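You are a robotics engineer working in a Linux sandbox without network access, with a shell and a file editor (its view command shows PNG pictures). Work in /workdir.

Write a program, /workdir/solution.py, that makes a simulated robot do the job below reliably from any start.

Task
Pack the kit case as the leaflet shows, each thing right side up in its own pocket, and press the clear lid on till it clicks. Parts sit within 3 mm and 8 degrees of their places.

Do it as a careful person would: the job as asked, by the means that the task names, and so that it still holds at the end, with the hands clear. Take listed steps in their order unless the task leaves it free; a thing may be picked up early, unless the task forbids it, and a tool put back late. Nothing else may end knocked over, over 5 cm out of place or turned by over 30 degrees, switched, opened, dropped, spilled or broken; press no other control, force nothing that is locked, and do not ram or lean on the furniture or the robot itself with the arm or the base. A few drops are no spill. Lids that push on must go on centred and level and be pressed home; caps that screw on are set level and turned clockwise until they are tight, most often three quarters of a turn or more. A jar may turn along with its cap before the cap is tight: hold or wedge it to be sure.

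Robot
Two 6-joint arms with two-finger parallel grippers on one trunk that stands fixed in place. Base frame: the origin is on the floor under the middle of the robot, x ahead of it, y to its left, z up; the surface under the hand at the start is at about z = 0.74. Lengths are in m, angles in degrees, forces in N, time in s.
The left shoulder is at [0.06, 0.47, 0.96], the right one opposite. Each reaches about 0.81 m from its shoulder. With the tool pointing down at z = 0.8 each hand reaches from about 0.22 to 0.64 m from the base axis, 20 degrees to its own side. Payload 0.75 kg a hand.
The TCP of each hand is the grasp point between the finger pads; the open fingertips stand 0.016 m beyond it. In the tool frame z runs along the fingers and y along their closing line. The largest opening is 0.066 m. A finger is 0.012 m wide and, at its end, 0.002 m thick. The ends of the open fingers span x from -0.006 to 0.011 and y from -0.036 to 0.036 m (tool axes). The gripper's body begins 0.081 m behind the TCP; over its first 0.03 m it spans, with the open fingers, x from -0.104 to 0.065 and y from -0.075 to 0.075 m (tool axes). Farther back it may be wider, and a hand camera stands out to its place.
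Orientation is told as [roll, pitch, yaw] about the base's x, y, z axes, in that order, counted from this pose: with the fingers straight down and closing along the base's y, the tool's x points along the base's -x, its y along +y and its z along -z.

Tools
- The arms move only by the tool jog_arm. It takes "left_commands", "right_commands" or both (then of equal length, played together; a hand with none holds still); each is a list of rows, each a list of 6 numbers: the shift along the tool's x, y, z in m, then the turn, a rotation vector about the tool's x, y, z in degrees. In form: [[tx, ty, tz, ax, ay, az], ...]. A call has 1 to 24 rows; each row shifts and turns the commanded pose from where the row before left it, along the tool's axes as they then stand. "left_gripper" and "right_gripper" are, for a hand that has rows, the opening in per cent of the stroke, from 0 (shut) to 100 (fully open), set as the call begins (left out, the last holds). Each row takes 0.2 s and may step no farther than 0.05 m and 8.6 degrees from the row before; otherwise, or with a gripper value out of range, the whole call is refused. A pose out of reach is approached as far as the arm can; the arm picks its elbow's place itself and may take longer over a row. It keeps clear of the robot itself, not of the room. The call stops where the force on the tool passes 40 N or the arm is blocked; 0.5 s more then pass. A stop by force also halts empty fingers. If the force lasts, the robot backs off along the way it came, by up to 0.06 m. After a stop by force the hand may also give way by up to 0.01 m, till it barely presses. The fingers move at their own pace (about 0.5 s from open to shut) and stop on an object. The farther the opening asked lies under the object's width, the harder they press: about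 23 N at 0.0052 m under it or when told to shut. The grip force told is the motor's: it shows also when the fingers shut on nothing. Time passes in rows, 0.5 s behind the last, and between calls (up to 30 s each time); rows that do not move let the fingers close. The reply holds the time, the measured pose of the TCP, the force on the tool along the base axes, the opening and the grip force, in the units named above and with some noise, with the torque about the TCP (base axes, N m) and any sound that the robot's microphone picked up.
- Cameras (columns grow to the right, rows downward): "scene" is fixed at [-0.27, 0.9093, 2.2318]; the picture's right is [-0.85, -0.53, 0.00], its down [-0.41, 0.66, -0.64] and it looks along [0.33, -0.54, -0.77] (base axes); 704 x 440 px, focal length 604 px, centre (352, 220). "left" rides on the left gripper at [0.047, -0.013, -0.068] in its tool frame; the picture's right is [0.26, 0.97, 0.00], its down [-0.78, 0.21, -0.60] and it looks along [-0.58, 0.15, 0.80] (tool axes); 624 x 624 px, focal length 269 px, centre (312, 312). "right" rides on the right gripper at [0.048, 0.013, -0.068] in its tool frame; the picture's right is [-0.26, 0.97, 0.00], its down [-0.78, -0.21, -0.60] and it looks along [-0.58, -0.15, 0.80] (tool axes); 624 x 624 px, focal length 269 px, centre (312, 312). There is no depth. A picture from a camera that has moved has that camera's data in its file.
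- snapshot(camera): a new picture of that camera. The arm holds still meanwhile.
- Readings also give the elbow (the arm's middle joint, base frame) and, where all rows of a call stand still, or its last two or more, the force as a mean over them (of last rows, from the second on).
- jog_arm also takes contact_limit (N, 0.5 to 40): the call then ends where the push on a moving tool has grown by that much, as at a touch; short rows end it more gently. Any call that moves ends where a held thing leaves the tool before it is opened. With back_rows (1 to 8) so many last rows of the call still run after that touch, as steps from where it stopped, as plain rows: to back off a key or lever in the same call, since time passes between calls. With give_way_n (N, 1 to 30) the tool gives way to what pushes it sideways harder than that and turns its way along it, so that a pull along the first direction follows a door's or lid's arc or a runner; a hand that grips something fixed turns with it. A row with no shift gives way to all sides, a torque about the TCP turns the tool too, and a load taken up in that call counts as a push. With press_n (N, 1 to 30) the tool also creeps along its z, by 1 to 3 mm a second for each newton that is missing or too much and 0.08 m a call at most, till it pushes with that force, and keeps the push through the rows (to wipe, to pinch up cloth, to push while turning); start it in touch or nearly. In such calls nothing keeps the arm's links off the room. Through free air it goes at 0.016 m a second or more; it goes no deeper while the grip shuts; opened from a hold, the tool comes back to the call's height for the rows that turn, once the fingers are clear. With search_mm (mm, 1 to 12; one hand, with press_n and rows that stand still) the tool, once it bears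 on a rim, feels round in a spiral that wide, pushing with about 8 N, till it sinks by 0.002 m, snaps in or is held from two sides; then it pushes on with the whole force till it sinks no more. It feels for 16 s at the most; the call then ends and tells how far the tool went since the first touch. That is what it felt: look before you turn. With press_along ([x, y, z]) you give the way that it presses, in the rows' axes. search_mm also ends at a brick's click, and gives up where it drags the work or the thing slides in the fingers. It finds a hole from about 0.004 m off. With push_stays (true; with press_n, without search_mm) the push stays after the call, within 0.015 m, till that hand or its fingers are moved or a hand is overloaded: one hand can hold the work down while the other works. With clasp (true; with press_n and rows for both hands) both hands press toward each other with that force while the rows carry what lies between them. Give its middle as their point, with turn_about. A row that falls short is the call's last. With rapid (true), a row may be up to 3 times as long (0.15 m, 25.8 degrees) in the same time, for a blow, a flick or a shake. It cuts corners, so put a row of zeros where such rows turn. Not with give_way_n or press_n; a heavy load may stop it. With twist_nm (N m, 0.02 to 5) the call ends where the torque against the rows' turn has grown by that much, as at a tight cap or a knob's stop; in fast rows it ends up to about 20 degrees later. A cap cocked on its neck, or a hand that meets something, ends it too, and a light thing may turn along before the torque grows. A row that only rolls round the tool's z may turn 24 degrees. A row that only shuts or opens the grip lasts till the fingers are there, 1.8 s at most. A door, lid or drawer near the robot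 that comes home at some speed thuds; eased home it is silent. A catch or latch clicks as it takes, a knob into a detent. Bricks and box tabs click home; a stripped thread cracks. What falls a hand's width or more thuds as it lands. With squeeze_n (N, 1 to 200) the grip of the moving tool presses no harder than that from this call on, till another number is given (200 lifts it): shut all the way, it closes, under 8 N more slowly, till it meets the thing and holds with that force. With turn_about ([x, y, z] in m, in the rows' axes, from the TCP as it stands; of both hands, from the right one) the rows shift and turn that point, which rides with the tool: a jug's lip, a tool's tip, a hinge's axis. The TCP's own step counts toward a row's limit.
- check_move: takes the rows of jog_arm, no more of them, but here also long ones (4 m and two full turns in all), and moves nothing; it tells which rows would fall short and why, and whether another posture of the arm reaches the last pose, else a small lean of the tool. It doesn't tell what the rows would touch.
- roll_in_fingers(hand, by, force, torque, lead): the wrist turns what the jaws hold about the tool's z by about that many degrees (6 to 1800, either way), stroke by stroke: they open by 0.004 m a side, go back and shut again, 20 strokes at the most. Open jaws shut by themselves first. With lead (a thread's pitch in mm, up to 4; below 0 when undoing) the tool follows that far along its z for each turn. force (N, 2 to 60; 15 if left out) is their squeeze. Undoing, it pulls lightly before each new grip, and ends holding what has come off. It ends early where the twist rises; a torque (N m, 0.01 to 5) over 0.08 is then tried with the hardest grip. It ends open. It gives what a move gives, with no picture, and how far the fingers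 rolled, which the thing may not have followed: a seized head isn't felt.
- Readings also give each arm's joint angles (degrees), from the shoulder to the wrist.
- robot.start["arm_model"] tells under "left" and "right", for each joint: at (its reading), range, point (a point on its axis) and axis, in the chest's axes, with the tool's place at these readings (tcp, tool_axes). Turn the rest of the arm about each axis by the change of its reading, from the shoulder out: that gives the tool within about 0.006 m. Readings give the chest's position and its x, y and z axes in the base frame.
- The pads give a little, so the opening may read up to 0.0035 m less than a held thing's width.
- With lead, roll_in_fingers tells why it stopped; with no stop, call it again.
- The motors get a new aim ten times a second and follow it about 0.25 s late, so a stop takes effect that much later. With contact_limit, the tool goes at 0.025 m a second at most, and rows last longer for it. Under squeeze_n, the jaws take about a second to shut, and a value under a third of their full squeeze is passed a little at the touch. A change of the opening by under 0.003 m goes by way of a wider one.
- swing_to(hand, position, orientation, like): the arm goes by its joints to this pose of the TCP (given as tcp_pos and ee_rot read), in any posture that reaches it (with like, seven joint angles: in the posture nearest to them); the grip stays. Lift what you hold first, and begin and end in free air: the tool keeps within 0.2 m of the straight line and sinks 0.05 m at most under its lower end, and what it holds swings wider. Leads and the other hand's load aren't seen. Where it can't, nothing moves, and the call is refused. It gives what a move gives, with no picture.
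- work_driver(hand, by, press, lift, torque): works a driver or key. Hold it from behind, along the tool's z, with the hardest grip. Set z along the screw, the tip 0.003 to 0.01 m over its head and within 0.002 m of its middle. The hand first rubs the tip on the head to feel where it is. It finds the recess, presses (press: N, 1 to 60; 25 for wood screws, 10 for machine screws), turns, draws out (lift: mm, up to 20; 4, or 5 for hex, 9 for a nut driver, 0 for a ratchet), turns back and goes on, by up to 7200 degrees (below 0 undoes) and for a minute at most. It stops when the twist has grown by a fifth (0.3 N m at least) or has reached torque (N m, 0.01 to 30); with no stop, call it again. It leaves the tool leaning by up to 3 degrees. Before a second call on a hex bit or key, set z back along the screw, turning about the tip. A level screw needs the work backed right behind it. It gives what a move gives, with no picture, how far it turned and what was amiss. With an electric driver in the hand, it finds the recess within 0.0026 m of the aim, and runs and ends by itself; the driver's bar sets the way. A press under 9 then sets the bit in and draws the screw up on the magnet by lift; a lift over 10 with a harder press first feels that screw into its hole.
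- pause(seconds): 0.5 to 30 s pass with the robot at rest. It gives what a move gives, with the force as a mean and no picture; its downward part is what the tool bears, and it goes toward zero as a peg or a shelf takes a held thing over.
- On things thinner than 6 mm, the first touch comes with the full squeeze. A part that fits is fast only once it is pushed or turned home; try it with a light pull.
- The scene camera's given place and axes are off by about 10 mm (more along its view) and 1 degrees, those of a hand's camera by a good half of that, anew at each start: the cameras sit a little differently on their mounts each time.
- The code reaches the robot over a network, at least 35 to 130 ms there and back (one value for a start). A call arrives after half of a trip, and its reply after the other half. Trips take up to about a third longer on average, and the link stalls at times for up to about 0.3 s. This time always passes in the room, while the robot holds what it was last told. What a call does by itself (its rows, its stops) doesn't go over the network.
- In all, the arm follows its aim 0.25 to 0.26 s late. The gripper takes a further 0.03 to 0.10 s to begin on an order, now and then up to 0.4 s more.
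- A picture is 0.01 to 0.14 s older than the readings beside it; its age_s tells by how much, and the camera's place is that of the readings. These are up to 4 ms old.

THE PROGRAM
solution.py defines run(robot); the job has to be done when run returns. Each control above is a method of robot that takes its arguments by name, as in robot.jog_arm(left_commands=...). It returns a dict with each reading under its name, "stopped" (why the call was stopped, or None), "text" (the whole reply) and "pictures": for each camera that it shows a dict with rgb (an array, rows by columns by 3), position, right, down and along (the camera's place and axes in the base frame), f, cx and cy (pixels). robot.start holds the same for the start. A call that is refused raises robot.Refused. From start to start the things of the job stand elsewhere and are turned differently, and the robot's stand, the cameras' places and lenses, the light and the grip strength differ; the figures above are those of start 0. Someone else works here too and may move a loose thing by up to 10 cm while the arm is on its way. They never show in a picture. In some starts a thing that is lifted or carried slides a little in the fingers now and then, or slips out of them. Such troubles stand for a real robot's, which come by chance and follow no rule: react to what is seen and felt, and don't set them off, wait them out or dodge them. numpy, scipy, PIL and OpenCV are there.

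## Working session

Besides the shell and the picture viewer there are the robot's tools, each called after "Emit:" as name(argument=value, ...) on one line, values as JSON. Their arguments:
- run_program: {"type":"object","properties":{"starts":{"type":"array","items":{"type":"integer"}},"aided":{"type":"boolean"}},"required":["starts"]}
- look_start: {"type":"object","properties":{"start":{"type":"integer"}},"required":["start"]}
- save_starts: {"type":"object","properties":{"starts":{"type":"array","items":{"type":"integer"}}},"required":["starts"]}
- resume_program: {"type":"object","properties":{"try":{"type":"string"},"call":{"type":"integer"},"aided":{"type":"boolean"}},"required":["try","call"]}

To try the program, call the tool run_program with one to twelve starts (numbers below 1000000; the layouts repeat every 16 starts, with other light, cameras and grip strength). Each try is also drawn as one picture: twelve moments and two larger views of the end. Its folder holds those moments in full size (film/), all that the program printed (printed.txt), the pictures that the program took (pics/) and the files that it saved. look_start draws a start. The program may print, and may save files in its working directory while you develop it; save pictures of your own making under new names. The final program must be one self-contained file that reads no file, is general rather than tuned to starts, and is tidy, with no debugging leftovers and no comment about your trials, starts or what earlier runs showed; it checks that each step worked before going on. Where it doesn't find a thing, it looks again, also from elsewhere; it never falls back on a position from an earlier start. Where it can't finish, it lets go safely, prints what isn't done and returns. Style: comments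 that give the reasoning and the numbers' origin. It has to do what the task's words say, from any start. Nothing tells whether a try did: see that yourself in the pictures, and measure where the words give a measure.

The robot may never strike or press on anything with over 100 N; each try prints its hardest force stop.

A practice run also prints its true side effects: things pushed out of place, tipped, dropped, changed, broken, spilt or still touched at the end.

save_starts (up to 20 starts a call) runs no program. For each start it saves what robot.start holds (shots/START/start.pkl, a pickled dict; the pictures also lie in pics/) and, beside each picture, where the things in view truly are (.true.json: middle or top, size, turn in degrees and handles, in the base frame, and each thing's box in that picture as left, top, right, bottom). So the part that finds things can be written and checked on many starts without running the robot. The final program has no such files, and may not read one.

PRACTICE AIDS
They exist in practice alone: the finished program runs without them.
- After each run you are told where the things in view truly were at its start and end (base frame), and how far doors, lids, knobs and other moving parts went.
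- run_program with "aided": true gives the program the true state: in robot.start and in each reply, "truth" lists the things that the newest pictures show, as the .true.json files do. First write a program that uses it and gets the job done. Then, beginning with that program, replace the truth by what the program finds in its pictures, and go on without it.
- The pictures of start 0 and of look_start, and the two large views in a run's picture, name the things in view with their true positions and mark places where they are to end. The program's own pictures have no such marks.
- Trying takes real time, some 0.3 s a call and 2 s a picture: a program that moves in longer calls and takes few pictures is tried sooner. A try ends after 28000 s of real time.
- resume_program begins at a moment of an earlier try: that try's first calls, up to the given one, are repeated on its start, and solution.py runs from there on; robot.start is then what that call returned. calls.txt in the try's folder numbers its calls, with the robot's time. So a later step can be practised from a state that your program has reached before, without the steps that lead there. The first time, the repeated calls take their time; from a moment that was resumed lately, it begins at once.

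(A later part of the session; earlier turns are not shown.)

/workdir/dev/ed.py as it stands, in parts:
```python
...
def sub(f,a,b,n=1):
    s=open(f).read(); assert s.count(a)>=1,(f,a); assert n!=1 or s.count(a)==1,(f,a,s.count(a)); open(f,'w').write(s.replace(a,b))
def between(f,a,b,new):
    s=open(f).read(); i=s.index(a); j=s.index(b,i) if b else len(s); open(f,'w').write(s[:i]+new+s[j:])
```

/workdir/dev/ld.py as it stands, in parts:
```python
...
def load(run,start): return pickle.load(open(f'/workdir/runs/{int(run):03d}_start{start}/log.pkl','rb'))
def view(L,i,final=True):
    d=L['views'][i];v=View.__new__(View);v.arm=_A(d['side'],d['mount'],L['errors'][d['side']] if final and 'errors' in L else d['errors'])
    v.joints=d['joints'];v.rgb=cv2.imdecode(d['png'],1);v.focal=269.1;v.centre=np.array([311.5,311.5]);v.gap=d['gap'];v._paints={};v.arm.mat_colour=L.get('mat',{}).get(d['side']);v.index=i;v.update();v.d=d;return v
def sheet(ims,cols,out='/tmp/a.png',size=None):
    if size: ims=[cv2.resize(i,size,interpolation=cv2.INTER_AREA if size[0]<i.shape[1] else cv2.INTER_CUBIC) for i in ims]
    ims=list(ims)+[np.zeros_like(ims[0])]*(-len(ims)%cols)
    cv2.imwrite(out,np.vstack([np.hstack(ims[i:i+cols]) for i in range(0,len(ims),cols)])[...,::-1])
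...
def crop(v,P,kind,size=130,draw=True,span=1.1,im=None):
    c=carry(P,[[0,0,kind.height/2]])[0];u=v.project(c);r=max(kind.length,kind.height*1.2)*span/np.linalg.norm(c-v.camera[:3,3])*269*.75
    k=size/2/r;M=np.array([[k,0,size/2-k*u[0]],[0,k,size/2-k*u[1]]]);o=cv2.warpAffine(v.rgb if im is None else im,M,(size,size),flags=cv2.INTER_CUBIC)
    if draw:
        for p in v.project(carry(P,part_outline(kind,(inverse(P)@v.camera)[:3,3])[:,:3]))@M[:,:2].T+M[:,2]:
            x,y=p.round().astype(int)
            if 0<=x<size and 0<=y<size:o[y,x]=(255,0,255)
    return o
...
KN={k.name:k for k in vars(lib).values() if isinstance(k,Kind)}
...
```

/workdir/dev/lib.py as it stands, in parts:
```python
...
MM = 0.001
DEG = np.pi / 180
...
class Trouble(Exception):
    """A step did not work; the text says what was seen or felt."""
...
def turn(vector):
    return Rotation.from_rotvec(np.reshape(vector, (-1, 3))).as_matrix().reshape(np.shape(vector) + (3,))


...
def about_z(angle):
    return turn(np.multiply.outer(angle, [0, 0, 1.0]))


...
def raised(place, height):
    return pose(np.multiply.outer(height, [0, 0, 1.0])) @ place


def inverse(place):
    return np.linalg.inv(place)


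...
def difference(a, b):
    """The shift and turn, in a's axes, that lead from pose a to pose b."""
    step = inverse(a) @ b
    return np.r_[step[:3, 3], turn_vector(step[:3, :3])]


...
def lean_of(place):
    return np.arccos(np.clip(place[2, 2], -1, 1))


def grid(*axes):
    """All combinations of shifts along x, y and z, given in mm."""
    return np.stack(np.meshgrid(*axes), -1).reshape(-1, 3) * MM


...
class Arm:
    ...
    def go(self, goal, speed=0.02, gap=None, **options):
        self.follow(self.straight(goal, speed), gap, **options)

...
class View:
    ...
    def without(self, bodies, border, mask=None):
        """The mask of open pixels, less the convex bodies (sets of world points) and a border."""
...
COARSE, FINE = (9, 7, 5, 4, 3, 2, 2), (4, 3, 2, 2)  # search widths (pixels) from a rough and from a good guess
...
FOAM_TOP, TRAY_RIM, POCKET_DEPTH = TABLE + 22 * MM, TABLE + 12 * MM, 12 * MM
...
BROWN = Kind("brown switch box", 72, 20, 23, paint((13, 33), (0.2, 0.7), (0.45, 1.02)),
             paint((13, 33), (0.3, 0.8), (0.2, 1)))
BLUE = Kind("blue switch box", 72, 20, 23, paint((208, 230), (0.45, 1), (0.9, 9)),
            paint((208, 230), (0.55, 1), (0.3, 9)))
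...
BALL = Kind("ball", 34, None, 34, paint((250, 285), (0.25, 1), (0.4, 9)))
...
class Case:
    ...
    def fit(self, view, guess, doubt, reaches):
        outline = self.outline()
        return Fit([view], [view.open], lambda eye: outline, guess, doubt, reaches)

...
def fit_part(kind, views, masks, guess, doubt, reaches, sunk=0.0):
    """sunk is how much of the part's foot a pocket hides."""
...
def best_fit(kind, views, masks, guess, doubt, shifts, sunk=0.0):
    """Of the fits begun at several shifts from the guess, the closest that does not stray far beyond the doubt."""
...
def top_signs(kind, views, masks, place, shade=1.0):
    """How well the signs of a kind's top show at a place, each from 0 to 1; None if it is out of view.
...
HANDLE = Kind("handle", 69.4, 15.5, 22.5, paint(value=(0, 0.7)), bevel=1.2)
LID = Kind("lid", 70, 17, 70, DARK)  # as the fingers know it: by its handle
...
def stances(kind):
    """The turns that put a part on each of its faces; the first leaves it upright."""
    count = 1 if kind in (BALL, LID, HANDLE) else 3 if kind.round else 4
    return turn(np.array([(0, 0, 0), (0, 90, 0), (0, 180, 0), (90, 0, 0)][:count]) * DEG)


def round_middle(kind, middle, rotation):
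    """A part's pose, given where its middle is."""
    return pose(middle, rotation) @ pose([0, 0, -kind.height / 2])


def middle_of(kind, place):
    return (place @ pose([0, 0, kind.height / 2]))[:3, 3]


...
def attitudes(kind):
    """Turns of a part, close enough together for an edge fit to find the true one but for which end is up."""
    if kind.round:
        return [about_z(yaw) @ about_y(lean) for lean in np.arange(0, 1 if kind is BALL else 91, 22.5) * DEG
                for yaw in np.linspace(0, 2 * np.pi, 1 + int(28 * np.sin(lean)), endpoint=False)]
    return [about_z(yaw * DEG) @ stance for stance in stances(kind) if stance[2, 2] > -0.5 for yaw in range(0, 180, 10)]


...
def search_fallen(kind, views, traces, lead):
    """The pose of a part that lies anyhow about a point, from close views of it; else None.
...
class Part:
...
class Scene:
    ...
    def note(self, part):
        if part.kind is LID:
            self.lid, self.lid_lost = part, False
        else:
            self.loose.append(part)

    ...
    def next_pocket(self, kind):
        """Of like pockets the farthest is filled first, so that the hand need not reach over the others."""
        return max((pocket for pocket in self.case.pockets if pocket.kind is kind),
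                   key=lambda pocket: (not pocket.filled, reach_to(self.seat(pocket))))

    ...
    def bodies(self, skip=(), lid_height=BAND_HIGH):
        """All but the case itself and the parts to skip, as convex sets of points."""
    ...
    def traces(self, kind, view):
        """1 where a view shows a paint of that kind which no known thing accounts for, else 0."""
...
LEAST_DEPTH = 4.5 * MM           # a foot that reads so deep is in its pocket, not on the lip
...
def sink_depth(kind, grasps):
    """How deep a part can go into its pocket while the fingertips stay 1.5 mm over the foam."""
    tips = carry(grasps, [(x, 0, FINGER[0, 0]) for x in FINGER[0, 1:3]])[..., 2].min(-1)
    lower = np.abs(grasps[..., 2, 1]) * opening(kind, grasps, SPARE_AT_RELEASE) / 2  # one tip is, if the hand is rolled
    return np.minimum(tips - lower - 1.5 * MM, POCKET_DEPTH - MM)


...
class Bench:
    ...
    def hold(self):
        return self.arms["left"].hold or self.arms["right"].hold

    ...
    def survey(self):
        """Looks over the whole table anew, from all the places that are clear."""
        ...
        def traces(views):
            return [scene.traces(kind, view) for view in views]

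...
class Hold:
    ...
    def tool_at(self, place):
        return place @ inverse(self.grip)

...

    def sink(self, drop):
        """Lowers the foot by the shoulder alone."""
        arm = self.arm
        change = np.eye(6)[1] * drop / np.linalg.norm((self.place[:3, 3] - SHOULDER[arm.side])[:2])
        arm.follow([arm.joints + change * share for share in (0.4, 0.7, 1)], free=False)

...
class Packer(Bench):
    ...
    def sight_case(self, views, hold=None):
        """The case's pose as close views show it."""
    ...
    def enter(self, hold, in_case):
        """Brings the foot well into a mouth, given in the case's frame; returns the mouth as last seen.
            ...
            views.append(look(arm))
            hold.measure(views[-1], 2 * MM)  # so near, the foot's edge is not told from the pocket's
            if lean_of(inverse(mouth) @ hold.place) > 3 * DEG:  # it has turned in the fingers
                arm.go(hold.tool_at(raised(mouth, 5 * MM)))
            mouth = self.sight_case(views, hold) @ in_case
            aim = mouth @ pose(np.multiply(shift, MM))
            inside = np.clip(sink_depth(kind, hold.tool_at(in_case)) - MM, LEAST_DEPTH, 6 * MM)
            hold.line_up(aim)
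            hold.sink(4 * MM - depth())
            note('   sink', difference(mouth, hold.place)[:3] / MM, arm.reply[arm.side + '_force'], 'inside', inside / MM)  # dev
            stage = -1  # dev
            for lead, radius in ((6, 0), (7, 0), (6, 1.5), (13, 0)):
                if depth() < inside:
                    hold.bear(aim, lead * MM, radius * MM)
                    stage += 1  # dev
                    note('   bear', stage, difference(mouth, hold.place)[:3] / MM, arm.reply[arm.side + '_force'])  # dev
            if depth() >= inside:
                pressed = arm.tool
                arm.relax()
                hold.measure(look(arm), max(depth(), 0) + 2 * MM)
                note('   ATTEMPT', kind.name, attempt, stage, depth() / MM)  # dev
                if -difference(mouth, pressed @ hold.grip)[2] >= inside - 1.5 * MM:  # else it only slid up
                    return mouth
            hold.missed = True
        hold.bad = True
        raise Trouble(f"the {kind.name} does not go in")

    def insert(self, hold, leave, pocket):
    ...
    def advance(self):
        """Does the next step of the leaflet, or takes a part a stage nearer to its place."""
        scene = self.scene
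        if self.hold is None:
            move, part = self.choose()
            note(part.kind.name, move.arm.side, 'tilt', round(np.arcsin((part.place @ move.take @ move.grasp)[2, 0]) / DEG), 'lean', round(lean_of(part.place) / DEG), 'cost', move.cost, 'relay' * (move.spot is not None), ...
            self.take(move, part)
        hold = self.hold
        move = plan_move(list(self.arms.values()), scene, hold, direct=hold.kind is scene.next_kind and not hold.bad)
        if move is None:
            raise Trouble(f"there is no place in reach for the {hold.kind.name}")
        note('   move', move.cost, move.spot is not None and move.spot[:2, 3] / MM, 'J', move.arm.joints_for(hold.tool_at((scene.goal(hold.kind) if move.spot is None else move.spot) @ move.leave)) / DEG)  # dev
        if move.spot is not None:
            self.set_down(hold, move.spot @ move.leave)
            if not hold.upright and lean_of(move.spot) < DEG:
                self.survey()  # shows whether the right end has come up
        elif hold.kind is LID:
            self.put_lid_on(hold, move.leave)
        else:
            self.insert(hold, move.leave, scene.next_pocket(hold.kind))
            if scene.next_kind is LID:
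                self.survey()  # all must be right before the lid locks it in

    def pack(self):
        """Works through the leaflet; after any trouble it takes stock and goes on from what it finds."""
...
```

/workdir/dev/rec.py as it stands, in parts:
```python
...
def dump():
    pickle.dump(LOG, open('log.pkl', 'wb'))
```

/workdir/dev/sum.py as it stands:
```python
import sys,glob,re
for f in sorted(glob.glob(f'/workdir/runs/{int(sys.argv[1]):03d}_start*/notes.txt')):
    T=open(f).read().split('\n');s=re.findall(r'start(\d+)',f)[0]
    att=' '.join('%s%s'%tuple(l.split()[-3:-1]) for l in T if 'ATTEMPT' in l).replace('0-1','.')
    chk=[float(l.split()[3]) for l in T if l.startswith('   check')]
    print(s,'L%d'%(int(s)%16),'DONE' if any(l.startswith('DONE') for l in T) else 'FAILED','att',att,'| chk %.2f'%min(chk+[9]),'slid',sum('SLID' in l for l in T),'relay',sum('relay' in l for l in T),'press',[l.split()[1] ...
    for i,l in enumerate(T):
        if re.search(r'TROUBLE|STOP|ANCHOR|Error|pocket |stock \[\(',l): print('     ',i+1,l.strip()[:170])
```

```bash
cd /workdir && python dev/sum.py 32; for s in 80 83 84 88; do grep -E "ROLL|ATTEMPT|   check|END" runs/032_start$s/notes.txt | awk '/ROLL/{r=$0;p=1} /ATTEMPT/{a=$(NF-2)" "$(NF-1)" "$NF} /check/{if(p&&r~/box|pack/)print r,"|",a,"|",$4,$5,$6,$7,$8,$9,$10; p=0} /END/{print}' | cut -c1-150; done
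```

```text
80 L0 DONE att 01 01 00 00 00 00 00 00 | chk 0.76 slid 0 relay 0 press []
      177 pocket blue switch box False 0.16 0.16 0.58 0.57 [-0.5 -1.0 -4.5]
      178 stock [('blue switch box', 1)]
83 L3 DONE att 01 01 01 00 00 00 . 00 | chk 0.85 slid 1 relay 2 press []
84 L4 DONE att 00 01 00 00 01 00 01 00 00 | chk 0.61 slid 3 relay 5 press []
      138 TROUBLE the controller pack is not as it was
      140 pocket brown switch box False 0.11 0.14 0.22 0.33 [0.8 1.8 8.1]
      141 stock [('brown switch box', 1)]
      162 pocket brown switch box False 0.00 0.00 0.27 0.22 [1.5 1.1 -1.8]
      163 stock [('brown switch box', 1)]
      175 STOP stopped in row 11 (right hand): the arm was blocked (arm near the robot's body); the commanded pose is now the measured one so far: 1
      177 STOP stopped in row 11 (right hand): the arm was blocked (arm near the robot's body); the commanded pose is now the measured one time: 591.0
      187 TROUBLE the right arm stopped in row 11 (right hand): the arm was blocked (arm near the robot's body); the commanded pose is now the measured one
      189 pocket brown switch box False 0.00 0.00 0.24 0.62 [0.5 2.4 -9.0]
      190 stock [('brown switch box', 1)]
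      202 pocket brown switch box False 0.00 0.00 0.09 0.25 [0.5 2.3 -1.6]
88 L8 DONE att 00 21 00 00 . 00 . 00 | chk 0.87 slid 1 relay 1 press []
      8 TROUBLE the red switch box is not as it was
   ROLL red switch box 8 span 20.00 | 0 1 4.54 | 0.96 0.89 [0.8 0.4 0.4] [-0.0 0.6
   ROLL brown switch box 8 span 20.00 | 0 1 7.14 | 0.98 0.94 [-0.2 0.7 0.4] [0.2 -0.0
   ROLL blue switch box 8 span 20.00 | 0 0 6.65 | 0.76 0.73 [-0.4 -1.9 0.0] [0.1 0.0
   ROLL controller pack 8 span 26.00 | 0 0 5.91 | 0.95 0.85 [0.6 0.6 -0.2] [-0.0 0.1
   ROLL controller pack 4 span 40.00 | 0 0 6.80 | 0.92 0.86 [-0.3 0.4 -0.3] [0.1 0.2
END [np.True_, np.True_, np.False_, np.True_, np.True_, np.True_, np.True_, np.True_]
   ROLL red switch box 8 span 20.00 | 0 1 7.72 | 1.00 0.94 [0.8 0.6 -0.4] [0.1 0.2
   ROLL brown switch box 8 span 20.00 | 0 1 7.23 | 0.86 0.85 [-1.1 0.5 0.2] [-0.1 -0.2
   ROLL blue switch box 8 span 20.00 | 0 1 6.01 | 0.95 0.85 [-0.0 -0.0 -1.4] [-0.2 -0.2
   ROLL controller pack 8 span 26.00 | 0 -1 4.97 | 0.96 0.84 [-0.7 0.7 0.7] [-0.1 -0.6
   ROLL controller pack 8 span 26.00 | 0 0 7.95 | 0.99 0.86 [-0.3 -0.3 0.6] [-0.0 -0.4
END [np.True_, np.True_, np.True_, np.True_, np.True_, np.True_, np.True_, np.True_]
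   ROLL red switch box 8 span 20.00 | 0 0 6.15 | 0.99 0.93 [0.9 0.6 -0.8] [-0.1 -0.3
   ROLL brown switch box 8 span 20.00 | 0 1 7.07 | 0.61 0.56 [0.3 0.9 -0.1] [0.0 -0.1
   ROLL blue switch box 8 span 20.00 | 0 0 6.46 | 0.96 0.91 [0.2 -0.2 -0.9] [0.0 -0.7
   ROLL brown switch box 8 span 20.00 | 0 1 7.65 | 0.80 0.69 [-0.6 -0.8 -0.1] [-0.1 -0.0
   ROLL controller pack 8 span 26.00 | 0 0 6.00 | 0.90 0.83 [-0.3 -0.2 0.1] [-0.1 0.3
   ROLL controller pack 8 span 26.00 | 0 0 4.33 | 0.96 0.87 [-0.6 -0.7 0.5] [0.1 -0.6
END [np.True_, np.True_, np.True_, np.True_, np.True_, np.True_, np.True_, np.True_]
   ROLL red switch box 8 span 20.00 | 0 0 7.06 | 1.00 0.96 [0.3 0.4 0.4] [0.0 -0.1
   ROLL brown switch box 8 span 20.00 | 2 1 5.82 | 0.98 0.88 [-0.6 -0.1 -0.1] [-0.0 0.4
   ROLL blue switch box 4 span 20.00 | 0 0 5.19 | 1.00 0.92 [0.7 -0.8 0.3] [0.0 0.5
   ROLL controller pack 8 span 26.00 | 0 -1 4.56 | 0.87 0.85 [-0.4 0.5 0.0] [-0.1 0.4
   ROLL controller pack 8 span 26.00 | 0 0 5.99 | 0.96 0.91 [-1.0 -0.2 -0.5] [0.1 -0.3
END [np.True_, np.True_, np.True_, np.True_, np.True_, np.True_, np.True_, np.True_]
```

```bash
cd /workdir && awk '/^blue switch/{p=1} p{print} /check/{if(p)exit}' runs/032_start80/notes.txt | cut -c1-170; sed -n 175,185p runs/032_start80/notes.txt | cut -c1-200; echo; awk '/^brown switch/{p=1} p{print} /check/{if(p)exit}' runs/032_start84/notes.txt | tail -9| cut -c1-170; sed -n 136,222p runs/032_start84/notes.txt | cut -c1-190
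```

```text
blue switch box right tilt 10 lean 0 cost -5.05  [262.2 -431.8] t 201.50
   sight 52 101 0.97 [-0.8 -0.1 -0.2] [0.0 0.0 -0.1]
   sight 53 174 0.86 [0.1 0.2 0.5] [0.0 0.0 0.1]
   off [-0.7 -0.3 -1.3] held 54 60 0.95 [-1.2 0.1 0.3] [-0.7 -0.4 0.0] gap 18.70
   move -5.63 False J [42.8 49.6 68.7 -16.5 65.4 -40.9]
   ROLL blue switch box 8 span 20.00
   hand 55 60 0.93 [-0.2 0.1 0.4 0.4] | 0.99 [-0.5 0.1 0.9 1.3] gap 18.70
   case 55 189 0.68 [-0.3 0.3 0.2] [0.1 0.0 -0.1]
   hand 56 45 0.85 [0.1 0.1 0.1 -0.0] | 0.87 [0.1 0.0 0.2 -0.0] gap 18.70
   case 56 348 0.59 [0.0 0.0 1.3] [0.6 0.2 0.1]
   line [-0.2 -2.9 -0.3] 2.47
   line [-1.3 0.2 0.3] 2.53
   line [0.0 -0.5 -0.1] 3.51
   sink [0.1 0.2 -1.6] [12.6, 12.1, -2.1] inside 4.50
   bear 0 [-0.9 1.5 -5.2] [-4.6, -4.6, 4.5]
   hand 57 43 0.82 [0.1 0.1 0.2 0.0] | 0.88 [-0.4 0.0 0.9 1.0] gap 18.70
   ATTEMPT blue switch box 0 0 6.65
   deep [-1.0 1.4 -6.6] 4.84
   eased 1.15 [0.1 -0.2 -2.0]
   spare 14.00
   case 58 170 0.75 [-0.2 -0.3 0.1] [-0.1 -0.0 -0.0]
   check 58 68 0.76 0.73 [-0.4 -1.9 0.0] [0.1 0.0 0.0]
   check 93 65 0.92 0.86 [-0.3 0.4 -0.3] [0.1 0.2 0.1]
find_case 887 0.87
   pocket blue switch box False 0.16 0.16 0.58 0.57 [-0.5 -1.0 -4.5]
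   stock [('blue switch box', 1)]
   fallen blue switch box [110, 111, 112, 113] [478.0 -178.0 774.0] [477.6 -151.7 768.9] lean 90.75 close 0.48 top [0.4 0.2 1.0] merit 0.48 other 0.35
END [np.True_, np.True_, np.False_, np.True_, np.True_, np.True_, np.True_, np.True_]
DONE 410.90 437.60

   bear 0 [-0.9 -1.0 -3.5] [-14.8, -16.4, 4.2]
   bear 1 [-0.9 -1.0 -7.5] [-12.1, -12.1, 4.7]
   hand 50 37 0.81 [-0.0 0.0 0.1 -0.1] | 0.90 [0.3 0.0 -0.4 -1.3] gap 18.60
   ATTEMPT brown switch box 0 1 7.07
   deep [-0.9 -0.9 -7.1] 6.37
   eased 1.57 [0.9 2.0 -1.5]
   spare 14.00
   case 51 255 0.90 [0.4 -0.0 0.2] [0.1 -0.0 -0.1]
   check 51 93 0.61 0.56 [0.3 0.9 -0.1] [0.0 -0.1 -0.0]
controller pack right tilt -10 lean 0 cost -4.40  [375.7 -368.6] t 307.80
   sight 80 0 0.00 [0.0 -0.0 0.0] [0.0 0.0 0.0]
TROUBLE the controller pack is not as it was 
find_case 1471 0.81
   pocket brown switch box False 0.11 0.14 0.22 0.33 [0.8 1.8 8.1]
   stock [('brown switch box', 1)]
   fallen brown switch box [97, 98, 99, 100] [478.0 -22.0 782.0] [468.3 -17.2 771.6] lean 101.66 close 0.52 top [0.8 0.2 1.0] merit 0.52 other 0.47
   righting 14.00 1.03 2.86 11.92 to lean 90.00 tilt 60.00 span 23.00
brown switch box right tilt -29 lean 102 cost 15.81 relay [470.0 -6.1] t 397.00
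   sight 101 73 0.68 [-1.0 0.2 0.6] [2.2 -0.1 -0.3]
   sight 102 136 0.66 [2.4 -3.7 0.0] [-1.8 -0.2 -1.4]
   sight 103 206 0.68 [0.1 -0.1 -0.0] [-0.2 0.1 0.4]
   off [-0.6 1.9 4.1] held 104 41 0.58 [-0.0 0.8 0.1] [0.0 -0.1 -0.3] gap 19.00
   righting 14.00 0.00 2.93 11.92 to lean 90.00 tilt 59.89 span 23.00
   move 14.85 [351.9 -411.9] J [23.0 47.5 88.3 -17.7 102.4 -17.3]
   down [-3.5 0.1 0.5] [0.3 0.2 -0.4]
   righting 14.00 0.41 1.90 0.00 to lean 0.00 tilt -40.00 span 20.00
brown switch box right tilt 50 lean 90 cost 2.31 relay [348.2 -411.9] t 435.90
   sight 106 76 0.70 [1.7 3.8 -0.6] [0.2 0.4 -0.1]
   sight 107 141 0.69 [-1.6 1.1 0.1] [3.4 0.3 -0.1]
   sight 108 179 0.60 [-0.2 0.0 0.0] [0.0 -0.1 -0.0]
   off [-0.7 -0.1 -0.6] held 109 67 0.51 [0.5 -1.6 0.1] [0.4 0.1 1.3] gap 22.00
   righting 14.00 0.00 1.93 0.00 to lean 0.00 tilt -39.69 span 20.00
   move 1.93 [480.0 -270.0] J [42.1 41.5 97.7 -51.1 54.0 124.5]
   down [-1.3 -1.6 -0.3] [0.4 0.3 -0.1]
find_case 1657 0.88
   pocket brown switch box False 0.00 0.00 0.27 0.22 [1.5 1.1 -1.8]
   stock [('brown switch box', 1)]
   fallen brown switch box [127, 128, 129, 130] [490.0 -286.0 758.0] [477.5 -272.4 750.0] lean 89.10 close 0.86 top [0.4 0.3 1.0] merit 0.86 other 0.40
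   righting 14.00 4.58 2.20 12.08 to lean 90.00 tilt 40.00 span 23.00
brown switch box right tilt -50 lean 89 cost 18.86 relay [469.1 -280.3] t 549.70
   sight 131 93 0.96 [-0.1 0.1 0.2] [1.1 -0.0 -0.1]
   sight 132 153 0.87 [0.1 0.2 0.1] [-0.2 0.0 -0.0]
   off [1.0 0.2 -0.3] held 133 52 0.79 [-0.5 -0.8 -0.6] [-0.3 -0.5 -0.2] gap 22.00
   righting 14.00 0.00 2.27 12.08 to lean 90.00 tilt 40.28 span 23.00
   move 14.36 [321.9 -458.1] J [-11.8 35.8 113.6 23.8 68.7 16.5]
   down [-1.1 0.9 0.8] [0.4 -0.2 -0.1]
   righting 14.00 2.08 0.50 0.00 to lean 0.00 tilt 30.00 span 20.00
brown switch box right tilt -60 lean 90 cost 2.58 relay [320.7 -457.2] t 585.70
   STOP stopped in row 11 (right hand): the arm was blocked (arm near the robot's body); the commanded pose is now the measured one so far: 1
stopped in row 11 (right hand): the arm was blocked (arm near the robot's body); the commanded pose is now the measured one 
STOP stopped in row 11 (right hand): the arm was blocked (arm near the robot's body); the commanded pose is now the measured one time: 591.0
left_tcp_pos: [0.2898, 0.525, 1.0204]
left_ee_rot: [1.8, 3.1, -1.6]
left_force: [1.6, -0.2, 0.7]
left_torque: [-0.02, -0.01, 0.03]
left_finger_gap: 0.0661
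left_grasp_force: 0.1
left_joint angles: [-11.4, -20.9, 0.0, 118.9, -2.5, 84.7, -12.8]
left_elbow: [0.0101, 0.4599, 1.2609]
right_tcp
TROUBLE the right arm stopped in row 11 (right hand): the arm was blocked (arm near the robot's body); the commanded pose is now the measured one 
find_case 1634 0.88
   pocket brown switch box False 0.00 0.00 0.24 0.62 [0.5 2.4 -9.0]
   stock [('brown switch box', 1)]
   fallen brown switch box [151, 152, 153, 154] [328.0 -450.0 798.0] [329.7 -449.2 776.6] lean 90.02 close 0.68 top [0.5 0.1 1.0] merit 0.68 other 0.31
   righting 14.00 8.92 2.09 0.00 to lean 0.00 tilt -40.00 span 20.00
brown switch box right tilt 50 lean 90 cost 11.00 relay [321.3 -457.0] t 670.40
   sight 155 109 1.00 [0.9 -0.5 -0.5] [-1.6 -0.2 0.1]
   sight 156 198 0.96 [-1.5 0.4 0.3] [-0.0 0.3 -0.2]
   sight 157 297 0.98 [0.5 -0.1 -0.2] [0.1 -0.0 0.0]
   off [0.1 -0.5 0.5] held 158 68 0.94 [0.3 0.3 0.0] [0.2 0.1 0.0] gap 18.60
   righting 14.00 0.00 2.07 0.00 to lean 0.00 tilt -39.66 span 20.00
   move 2.07 [300.0 90.0] J [60.6 47.4 83.0 57.0 23.8 -78.0]
   down [4.8 6.4 3.2] [0.8 1.3 -0.1]
find_case 1732 0.88
   pocket brown switch box False 0.00 0.00 0.09 0.25 [0.5 2.3 -1.6]
   stock []
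brown switch box left tilt -15 lean 0 cost -4.36  [304.4 96.6] t 758.00
   sight 176 109 1.00 [-0.1 -0.3 -0.1] [-0.0 0.0 0.1]
   sight 177 211 1.00 [0.1 0.1 0.1] [-0.0 0.0 0.0]
   off [-0.1 1.2 -0.7] held 178 70 0.94 [1.7 0.5 0.5] [0.6 -0.5 -1.8] gap 19.00
   move -5.01 False J [-51.4 59.9 48.0 7.3 58.7 -46.5]
   ROLL brown switch box 8 span 20.00
   hand 179 69 0.94 [-0.2 -0.1 -0.1 -0.0] | 0.94 [-0.2 -0.1 -0.1 -0.0] gap 18.60
   case 179 174 0.87 [-0.1 0.3 0.6] [0.1 -0.0 0.0]
   hand 180 41 0.88 [-0.0 0.1 -0.2 -0.2] | 0.89 [0.2 0.1 -0.6 -0.9] gap 18.60
   case 180 240 0.85 [0.0 -0.1 0.6] [0.1 -0.0 -0.0]
   line [-0.1 -3.1 -0.0] 5.03
   line [0.1 1.2 0.0] 9.17
   line [0.2 0.0 0.0] 8.87
   sink [0.2 -0.2 -1.3] [8.1, -10.7, -0.6] inside 4.66
   bear 0 [-0.7 1.0 -4.4] [-5.1, 5.4, 4.8]
   bear 1 [-0.6 0.8 -7.8] [-10.2, 12.2, 5.5]
   hand 181 39 0.70 [0.0 0.1 -0.1 -0.1] | 0.74 [0.5 0.0 -0.2 -1.7] gap 18.60
   ATTEMPT brown switch box 0 1 7.65
   deep [0.1 -0.1 -7.6] 5.49
```

```bash
cd /workdir && cat > dev/t60.py <<'EOF'
import glob,re,sys,numpy as np
rows=[]
for f in sorted(sum((glob.glob(f'/workdir/runs/{int(r):03d}_start*/notes.txt') for r in sys.argv[1:]),[])):
    kind=deep=eased=None
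    for l in open(f):
        n=lambda:[float(x) for x in re.findall(r'-?\d+\.?\d*',l)]
        if 'ATTEMPT' in l: kind=' '.join(l.split()[1:-3]);eased=None
        if l.startswith('   deep'): deep=n()
        if l.startswith('   eased'): eased=n()
        if l.startswith('   check'): c=n();rows.append((f[14:25],kind,deep,eased,c))
E=[r for r in rows if r[3]]
print(len(rows),len(E))
d=np.array([(-r[2][2],r[2][3],r[3][0],-r[3][3]) for r in E])
print('asked rise',np.percentile(d[:,2],[5,50,95]).round(1),'true rise',np.percentile(d[:,0]-d[:,3],[5,25,50,75,95]).round(1),'end depth',np.percentile(d[:,3],[0,5,25,50,95]).round(1))
for r in sorted(E,key=lambda r:-r[3][3])[:14]: print(r[0],r[1],r[2],r[3],r[4][2:7])
N=np.array([-r[2][2] for r in rows if not r[3]]);print('not eased',np.percentile(N,[0,5,50,95]).round(1))
for k in sorted({r[1] for r in rows}):
    s=np.array([r[4][2:4] for r in rows if r[1]==k]);print(k,len(s),'share',np.percentile(s[:,0],[0,5,50]).round(2),'close',np.percentile(s[:,1],[0,5,50]).round(2))
EOF
python dev/t60.py 28 29 30; python dev/t60.py 32 | head -12
```

```text
253 36
asked rise [0.6 1.3 2.2] true rise [-0.4  0.5  1.2  2.1  3.5] end depth [ 2.3  4.2  6.4  8.1 10.8]
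030_start78 brown switch box [-0.4, -0.2, -7.7, 7.02] [1.65, -1.2, 0.1, -2.3] [0.94, 0.86, -0.9, 0.4, -0.1]
030_start79 red switch box [-0.4, 0.5, -7.9, 7.68] [1.17, 0.7, -0.0, -3.9] [0.96, 0.88, 0.1, -0.8, 0.1]
030_start79 controller pack [-1.2, 0.0, -6.8, 6.86] [0.98, -0.5, 1.3, -4.3] [0.92, 0.85, -0.0, 0.9, -0.5]
030_start76 knob [-1.1, 0.6, -7.0, 7.25] [0.78, -0.3, 0.5, -4.7] [0.82, 0.76, -0.2, 0.3, 0.4]
030_start79 ball [-3.4, 1.2, -8.3, 8.04] [1.26, -3.5, 1.0, -5.0] [0.93, 0.76, -0.3, 1.0, 0.5]
030_start79 ball seat [-0.3, -0.1, -8.3, 7.17] [2.09, -0.5, -0.1, -5.5] [0.9, 0.81, -0.8, -0.6, 0.3]
030_start79 controller pack [-0.8, -1.3, -8.2, 7.99] [1.2, 0.5, -1.4, -5.8] [0.96, 0.85, 0.4, -0.5, 0.5]
030_start77 brown switch box [0.2, 1.0, -7.4, 6.72] [1.7, 0.3, -0.6, -6.0] [0.86, 0.81, 1.0, -0.1, -0.2]
030_start79 blue switch box [-0.2, 0.8, -8.9, 8.53] [1.39, 1.1, -0.9, -6.2] [0.94, 0.92, -0.4, 0.0, -0.2]
030_start77 red switch box [0.6, -0.5, -8.3, 7.74] [1.6, -0.1, 0.3, -6.4] [1.0, 0.88, 0.5, -0.2, -0.5]
030_start78 ball [0.6, -1.0, -7.4, 7.56] [0.86, 0.6, -1.1, -6.4] [0.42, 0.31, -2.1, 0.8, -0.1]
030_start79 knob [0.8, -0.1, -7.2, 6.69] [1.54, 0.7, 0.2, -6.6] [0.83, 0.71, 0.1, 0.4, 0.0]
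030_start78 controller pack [-1.5, -1.4, -7.8, 8.2] [0.62, 0.0, 0.3, -6.7] [0.99, 0.91, -0.1, 0.1, 0.5]
030_start76 controller pack [-0.9, -0.1, -7.2, 7.54] [0.67, -0.9, 0.6, -6.8] [0.97, 0.89, -0.9, 0.5, 0.5]
not eased [ 4.3  6.1  8.7 11.8]
ball 16 share [0.42 0.68 0.86] close [0.31 0.5  0.74]
ball seat 16 share [0.71 0.78 0.92] close [0.61 0.69 0.81]
blue switch box 16 share [0.61 0.66 0.95] close [0.53 0.57 0.9 ]
brown switch box 16 share [0.8  0.84 0.94] close [0.71 0.78 0.88]
cable tin 16 share [0.79 0.79 0.92] close [0.68 0.7  0.81]
controller pack 34 share [0.26 0.68 0.94] close [0.23 0.65 0.86]
knob 31 share [0.62 0.7  0.83] close [0.61 0.64 0.72]
lube pot 16 share [0.82 0.83 0.96] close [0.75 0.77 0.86]
red switch box 16 share [0.89 0.93 0.98] close [0.78 0.81 0.92]
screw vial 16 share [0.86 0.9  0.98] close [0.8  0.81 0.86]
tenting leg 60 share [0.85 0.86 0.93] close [0.78 0.81 0.89]
33 16
asked rise [0.6 1.2 2.2] true rise [0.2 0.5 1.  1.9 4.8] end depth [1.5 1.9 5.4 6.6 9.8]
032_start84 brown switch box [-0.9, -0.9, -7.1, 6.37] [1.57, 0.9, 2.0, -1.5] [0.61, 0.56, 0.3, 0.9, -0.1]
032_start80 blue switch box [-1.0, 1.4, -6.6, 4.84] [1.15, 0.1, -0.2, -2.0] [0.76, 0.73, -0.4, -1.9, 0.0]
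032_start83 blue switch box [0.1, 0.4, -6.0, 4.59] [0.51, -0.9, 0.5, -3.1] [0.95, 0.85, -0.0, -0.0, -1.4]
032_start84 red switch box [-0.7, -0.5, -6.1, 6.07] [0.65, 0.5, -0.0, -5.2] [0.99, 0.93, 0.9, 0.6, -0.8]
032_start84 blue switch box [0.0, -1.2, -6.5, 6.72] [0.74, 0.7, -0.0, -5.5] [0.96, 0.91, 0.2, -0.2, -0.9]
032_start83 ball [-0.2, -0.1, -9.3, 8.31] [1.94, 1.5, -1.5, -5.8] [0.94, 0.75, -0.1, 0.1, -0.0]
032_start83 red switch box [0.1, -0.9, -7.7, 6.51] [2.22, 1.5, 0.1, -6.1] [1.0, 0.94, 0.8, 0.6, -0.4]
032_start80 controller pack [-1.7, -0.6, -6.8, 5.28] [1.3, -1.3, 0.1, -6.6] [0.92, 0.86, -0.3, 0.4, -0.3]
032_start88 red switch box [0.2, -0.8, -7.1, 7.49] [0.57, 0.4, -0.4, -6.6] [1.0, 0.96, 0.3, 0.4, 0.4]
032_start80 brown switch box [-0.1, 0.5, -7.1, 7.35] [0.79, 0.5, 0.5, -6.7] [0.98, 0.94, -0.2, 0.7, 0.4]
```

```bash
cd /workdir/dev && sed -n 60,100p ld.py; cat rec.py; sed -n '/def insert/,/def put_lid_on/p' src/90_job.py
```

```text
    out=[];prev=None
    for i,d in enumerate(L['views']):
        if d['tag']==tag:
            if prev==i-1: out[-1].append(i)
            else: out.append([i])
            prev=i
    return out
def rebuild(L,idx):
    V=[view(L,i) for i in idx];st=L['views'][idx[-1]]['state']
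    arms=[_A(side,[d['mount'] for d in L['views'] if d['side']==side][0],L['errors'][side]) for side in SIDES]
    sc=Scene();sc.case.place=st['case'];sc.leaflet=L.get('leaflet')
    for p,f in zip(sc.case.pockets,st['filled']):p.tried=f
    sc.take_stock(V);return sc,arms,V
def loud(): lib.note=lambda *a:print(*[np.round(x,2) if isinstance(x,(np.ndarray,float)) else x for x in a])


# ---- development only: keeps every view and reply
import pickle, time, sys, traceback
LOG = {'views': [], 'moves': [], 'notes': []}
_look = look
def look(arm, *a, **k):
    v = _look(arm, *a, **k)
    LOG['views'].append(dict(tag=sys._getframe(1).f_code.co_name, side=arm.side, joints=v.joints, gap=v.gap, errors=arm.errors.copy(),
        mount=arm.read_mount, png=cv2.imencode('.png', v.rgb)[1], time=arm.reply['time'], state=STATE()))
    v.index = len(LOG['views']) - 1
    return v
STATE = lambda: None
_follow = Arm.follow
def follow(self, path, *a, **k):
    q0 = self.joints; b = self.bias.copy()
    r = True
    try: _follow(self, path, *a, **k)
    except Trouble: note('STOP', self.reply['stopped'], self.reply['text'][:300]); raise
    LOG['moves'].append(dict(side=self.side, q0=q0, want=path[-1], got=self.joints, n=len(path), bias=b, time=self.reply['time'], ok=r,
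        force=self.reply[self.side + '_force'], gap=self.gap, by=sys._getframe(2).f_code.co_name))
Arm.follow = follow
_notes = open('notes.txt', 'w')
def note(*a):
    print(*['[' + ' '.join('%.1f' % v for v in x.ravel()) + ']' if isinstance(x, np.ndarray) else '%.2f' % x if isinstance(x, (float, np.floating)) else x for x in a], file=_notes, flush=True)
def dump():
    pickle.dump(LOG, open('log.pkl', 'wb'))
    def insert(self, hold, leave, pocket):
        arm, kind = hold.arm, hold.kind
        pocket.tried = True
        mouth = self.enter(hold, pocket.place @ leave)
        deepest = sink_depth(kind, hold.tool_at(leave))
        if difference(mouth, hold.place)[2] > 2 * MM - deepest:
            arm.go(hold.tool_at(raised(mouth, -deepest)), 0.004, free=False)
        note('   deep', difference(mouth, hold.place)[:3] / MM, deepest / MM)  # dev
        # Fingertips that bear on the foam would drag the case as they part, and stay against the part.
        excess = -difference(mouth, hold.place)[2] - max(deepest - MM, LEAST_DEPTH + MM)
        if excess > 0.5 * MM:
            hold.sink(-excess)
            note('   eased', excess / MM, difference(mouth, hold.place)[:3] / MM)  # dev
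        # The hand rises a few millimetres askew, so it opens as wide as the neighbours allow.
        terrain = self.scene.terrain()
        spares = [spare for spare in np.linspace(SPARE_AT_RELEASE, SPARE_AT_PICK, 4)
                  if terrain.crowding(carry(raised(arm.tool, 3 * MM), gripper_points(hold.span + spare))) < 1]
        note('   spare', max(spares, default=SPARE_AT_RELEASE) / MM)  # dev
        pocket.filled = True
        self.let_go(hold, max(spares, default=SPARE_AT_RELEASE))
        view = look(arm)
        seat = self.sight_case([view]) @ raised(pocket.place, -POCKET_DEPTH)
        shown = [view], [view.without(self.scene.bodies([pocket]), 2)]
        doubt = [1.5 * MM, 1.5 * MM, 0.5 * MM, 0.5 * DEG, 0.5 * DEG, 2 * DEG * (not kind.round)]
        fit = fit_part(kind, *shown, seat, doubt, FINE, POCKET_DEPTH)
        d = difference(seat, fit.place)  # dev
        note('   check', view.index, fit.seen, fit.share, fit.closeness, d[:3] / MM, d[3:] / DEG)  # dev
        pocket.filled = fit.share > 0.5 and np.linalg.norm(difference(seat, fit.place)[:3]) < 2.5 * MM
        if not pocket.filled:
            raise Trouble(f"the {kind.name} does not seem to sit in its pocket")

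    def put_lid_on(self, hold, leave):
```

```bash
cd /workdir/dev && cat > t61.py <<'EOF'
from ld import *
import re
rows=[]
for f in sorted(sum((glob.glob(f'/workdir/runs/{int(r):03d}_start*/log.pkl') for r in sys.argv[1:]),[])):
    L=pickle.load(open(f,'rb'))
    for i,d in enumerate(L['views']):
        if d['tag']!='insert': continue
        st=d['state'];prev=L['views'][i-1]['state']
        new=[k for k,(a,b) in enumerate(zip(st['filled'],prev['filled'])) if a and not b]
        if not new: continue
        V=view(L,i);P=Packer.__new__(Packer);sc=P.scene=Scene();sc.case.place=st['case']
        for p,fl in zip(sc.case.pockets,st['filled']):p.filled=fl
        sc.loose=[Part(KN[n],pl) for n,pl in st['loose']];pocket=sc.case.pockets[new[0]];kind=pocket.kind
        try: seat=P.sight_case([V])@raised(pocket.place,-POCKET_DEPTH)
        except Trouble: continue
        shown=[V],[V.without(sc.bodies([pocket]),2)]
        yaw=DEG*(not kind.round)
        a=fit_part(kind,*shown,seat,[1.5*MM,1.5*MM,.5*MM,.5*DEG,.5*DEG,2*yaw],FINE,POCKET_DEPTH)
        b=best_fit(kind,*shown,seat,[1.5*MM,1.5*MM,5*MM,8*DEG,8*DEG,2*yaw],grid(0,0,(3,6,9,12)),POCKET_DEPTH)
        db=difference(seat,b.place)
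        rows.append((f[14:25],i,kind.name,a.share,a.closeness,b.closeness,db[2]/MM,lean_of(inverse(seat)@b.place)/DEG,np.linalg.norm(difference(seat,a.place)[:3])/MM))
pickle.dump(rows,open('/tmp/chk%s.pkl'%sys.argv[1],'wb'))
EOF
export OMP_NUM_THREADS=1 OPENBLAS_NUM_THREADS=1
(python t61.py 28 32 > /tmp/s1.txt 2>&1 &) ; python t61.py 29 30 27 26 25; sleep 5; cat /tmp/s1.txt; python - <<'EOF'
import pickle,numpy as np
R=pickle.load(open('/tmp/chk28.pkl','rb'))+pickle.load(open('/tmp/chk29.pkl','rb'))
print(len(R))
for r in sorted(R,key=lambda r:r[4]-r[5])[:22]: print(*r[:3],np.round(r[3:],2))
print()
for r in sorted(R,key=lambda r:r[3])[:12]: print(*r[:3],np.round(r[3:],2))
EOF
```

```text
347
027_start55 83 ball [0.66 0.4  0.79 1.18 3.51 1.34]
030_start78 80 blue switch box [0.71 0.61 0.91 0.85 3.42 0.7 ]
028_start66 59 blue switch box [ 0.61  0.58  0.86 -4.9   7.08  1.18]
027_start58 248 lube pot [0.83 0.71 0.95 2.45 2.17 0.09]
028_start70 58 blue switch box [ 0.68  0.53  0.73 -0.45  0.58  0.69]
028_start75 87 ball [0.88 0.75 0.93 1.23 2.77 1.29]
027_start61 281 tenting leg [ 0.9   0.74  0.91 -2.27  2.19  0.92]
029_start73 210 tenting leg [0.86 0.83 0.99 0.67 0.62 0.27]
030_start78 102 ball [0.42 0.31 0.46 3.98 8.36 2.19]
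028_start65 102 ball [0.83 0.63 0.78 0.46 3.94 1.14]
028_start68 98 controller pack [ 0.26  0.23  0.37  2.72 11.5   1.32]
028_start68 226 tenting leg [0.9  0.86 1.   1.06 1.08 0.34]
027_start55 203 ball [ 0.81  0.72  0.85 -0.25  3.48  1.18]
032_start84 182 brown switch box [ 0.8   0.69  0.81 -3.27  3.77  0.96]
026_start60 45 red switch box [0.94 0.82 0.94 0.35 1.73 0.59]
029_start74 222 knob [ 0.62  0.61  0.73 -0.33  4.21  0.51]
028_start65 145 knob [ 0.78  0.65  0.77 -2.28  1.6   0.62]
027_start61 201 knob [ 0.69  0.6   0.71 -0.17  3.73  0.38]
028_start67 51 brown switch box [ 0.8   0.7   0.82 -2.15  5.11  0.59]
032_start80 65 cable tin [0.82 0.73 0.84 0.81 0.93 0.4 ]
030_start78 94 ball seat [ 0.71  0.61  0.71 -1.13  2.38  0.25]
027_start61 149 ball [0.73 0.62 0.72 1.55 0.19 0.71]

027_start61 214 knob [0.13 0.12 0.12 3.23 0.59 0.32]
028_start68 98 controller pack [ 0.26  0.23  0.37  2.72 11.5   1.32]
029_start74 94 controller pack [0.39 0.33 0.36 3.57 1.24 0.71]
030_start78 102 ball [0.42 0.31 0.46 3.98 8.36 2.19]
027_start58 181 ball [0.52 0.49 0.56 1.9  3.08 1.47]
032_start84 51 brown switch box [0.61 0.56 0.54 8.21 2.38 0.92]
028_start66 59 blue switch box [ 0.61  0.58  0.86 -4.9   7.08  1.18]
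029_start74 281 knob [0.62 0.62 0.69 0.04 5.07 0.4 ]
029_start74 222 knob [ 0.62  0.61  0.73 -0.33  4.21  0.51]
027_start55 83 ball [0.66 0.4  0.79 1.18 3.51 1.34]
028_start70 58 blue switch box [ 0.68  0.53  0.73 -0.45  0.58  0.69]
027_start61 201 knob [ 0.69  0.6   0.71 -0.17  3.73  0.38]
```

```bash
cd /workdir/dev && cat > t62.py <<'EOF'
from ld import *
ims=[]
for run,st,idx,kind,lead in ((32,80,[110,111,112,113],BLUE,[478,-178,774]),(32,84,[97,98,99,100],BROWN,[478,-22,782])):
    L=load(run,st);V=[view(L,i) for i in idx];s=L['views'][idx[-1]]['state']
    print([(t['name'],t['centre'],t['tilt']) for t in (s['truth'] or []) if t['name']==kind.name])
    sc=Scene();sc.case.place=s['case'];sc.leaflet=L['leaflet']
    for p,f in zip(sc.case.pockets,s['filled']):p.filled=f
    sc.loose=[Part(KN[n],pl) for n,pl in s['loose']];sc.lid=Part(LID,s['lid'])
    tr=[sc.traces(kind,v) for v in V];P=search_fallen(kind,V,tr,np.array(lead)*MM);M=[v.open for v in V]
    for r in range(0,360,90):
        f=fit_part(kind,V,M,round_middle(kind,middle_of(kind,P),P[:3,:3]@turn([r*DEG,0,0])),np.r_[[8*MM]*3,[12*DEG]*3],FINE)
        print(r,round(lean_of(f.place)/DEG),middle_of(kind,f.place)/MM,round(f.closeness,2),top_signs(kind,V,M,f.place,.3))
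    ims+=[crop(v,P,kind,300,span=.9) for v in V]
sheet(ims,4)
EOF
python t62.py
```

```text
[('blue switch box', [0.475, -0.155, 0.768], 24)]
0 91 [ 477.61 -151.69  768.92] 0.48 [np.float32(0.36038774), np.float32(0.24931641), np.float64(1.0)]
90 3 [ 478.46 -151.44  768.36] 0.4 [np.float32(0.71409774), np.float32(0.21587263), np.float64(1.0)]
180 89 [ 477.62 -151.71  768.95] 0.47 [np.float32(0.98386866), np.float32(0.0), np.float64(0.0)]
270 177 [ 478.47 -151.45  768.43] 0.39 None
[('brown switch box', [0.463, -0.014, 0.767], 33)]
0 102 [468.35 -17.24 771.64] 0.52 [np.float32(0.8314345), np.float32(0.19441964), np.float64(1.0)]
90 166 [468.35 -16.5  772.77] 0.48 None
180 78 [468.38 -17.25 771.64] 0.52 [np.float32(0.9134838), np.float32(0.31428573), np.float64(0.0)]
270 14 [468.36 -16.5  772.77] 0.47 [np.float32(0.60007507), np.float32(0.123351164), np.float64(1.0)]
```

View /tmp/a.png

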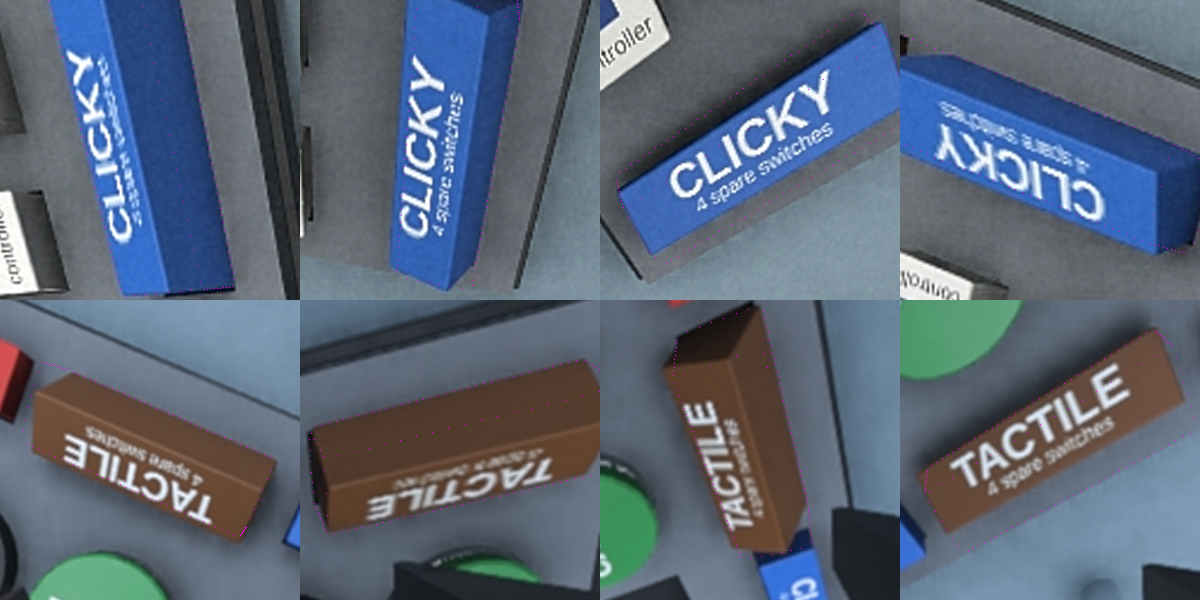

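```bash
cd /workdir && python - <<'EOF'
import sys;sys.path.insert(0,'/workdir/dev')
from ed import *
sub('55_fallen.py','''    return [about_z(yaw * DEG) @ stance for stance in stances(kind) if stance[2, 2] > -0.5 for yaw in range(0, 180, 10)]
''','''    rests = [(roll, 0, 0) for roll in range(0, 180, 30)] + [(0, 90, 0)]  # on a pocket's lip it may lie rolled anyhow
    rests = turn(np.array(rests[:1] if kind is HANDLE else rests) * DEG)
    return [about_z(yaw * DEG) @ rest for rest in rests for yaw in range(0, 180, 10)]
''')
sub('55_fallen.py','count = 1 if kind in (BALL, LID, HANDLE) else','count = 1 if kind in (BALL, LID) else')
between('90_job.py','    def insert(self, hold, leave, pocket):','        # The hand rises a few','''    def insert(self, hold, leave, pocket):
        """Sets a part in its pocket and has a look at it; returns whether that look leaves no doubt."""
        arm, kind = hold.arm, hold.kind
        pocket.tried = True
        mouth = self.enter(hold, pocket.place @ leave)
        deepest = sink_depth(kind, hold.tool_at(leave))
        if hold.depth_in(mouth) < deepest - 2 * MM:
            arm.go(hold.tool_at(raised(mouth, -deepest)), 0.004, free=False)
        note('   deep', difference(mouth, hold.place)[:3] / MM, deepest / MM)  # dev
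        # Fingertips that bear on the foam would drag the case as they part, and stay against the part.
        wanted = max(deepest - MM, LEAST_DEPTH + MM)
        excess = hold.depth_in(mouth) - wanted  # dev
        if hold.depth_in(mouth) > wanted + 0.5 * MM:
            hold.sink(mouth, wanted)
            note('   eased', excess / MM, difference(mouth, hold.place)[:3] / MM)  # dev
        for _ in range(2):
            if hold.depth_in(mouth) < LEAST_DEPTH - 0.5 * MM:  # the joints have sprung back too far
                hold.sink(mouth, wanted)
                note('   RESUNK', difference(mouth, hold.place)[:3] / MM, wanted / MM)  # dev
''')
sub('90_job.py','''            raise Trouble(f"the {kind.name} does not seem to sit in its pocket")
''','''            raise Trouble(f"the {kind.name} does not seem to sit in its pocket")
        return fit.share > 0.8  # from this one side, a part that is wedged in the mouth may still show 0.75
''')
sub('90_job.py','''        else:
            self.insert(hold, move.leave, scene.next_pocket(hold.kind))
            if scene.next_kind is LID:
                self.survey()  # all must be right before the lid locks it in
''','''        elif not self.insert(hold, move.leave, scene.next_pocket(hold.kind)) or scene.next_kind is LID:
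            self.survey()  # all must be right before more is packed round it, or the lid locks it in
''')
sub('90_job.py','''    def sink(self, drop):
        """Lowers the foot by the shoulder alone."""
        arm = self.arm
''','''    def depth_in(self, mouth):
        return -difference(mouth, self.place)[2]

    def sink(self, mouth, depth):
        """Takes the foot to a depth in the mouth by the shoulder alone."""
        arm, drop = self.arm, depth - self.depth_in(mouth)
''')
sub('90_job.py','''        arm, kind = hold.arm, hold.kind

        def depth():
            return -difference(mouth, hold.place)[2]

''','''        arm, kind = hold.arm, hold.kind
''')
sub('90_job.py','hold.sink(4 * MM - depth())','hold.sink(mouth, 4 * MM)')
s=open('90_job.py').read().replace('depth() ','hold.depth_in(mouth) ').replace('max(depth(), 0)','max(hold.depth_in(mouth), 0)');open('90_job.py','w').write(s)
EOF
grep -n "depth()" dev/src/90_job.py; cat dev/src/*.py > dev/lib.py; cd dev; time python t62.py
```

```text
[('blue switch box', [0.475, -0.155, 0.768], 24)]
0 23 [ 477.12 -151.7   768.06] 0.74 [np.float32(0.9882134), np.float32(0.0), np.float64(1.0)]
90 67 [ 476.25 -151.73  766.75] 0.44 [np.float32(0.968533), np.float32(0.33579335), np.float64(0.0)]
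180 157 [ 477.12 -151.7   768.06] 0.74 None
270 113 [ 476.25 -151.73  766.74] 0.44 None
[('brown switch box', [0.463, -0.014, 0.767], 33)]
0 31 [469.04 -18.5  767.26] 0.68 [np.float32(0.88618976), np.float32(0.23691407), np.float64(1.0)]
90 66 [468.71 -18.46 767.89] 0.44 [np.float32(0.8409288), np.float32(0.32083333), np.float64(0.0)]
180 149 [469.03 -18.5  767.26] 0.68 None
270 113 [468.71 -18.44 767.99] 0.43 None
real	0m12.985s
user	0m13.524s
sys	0m0.417s
```

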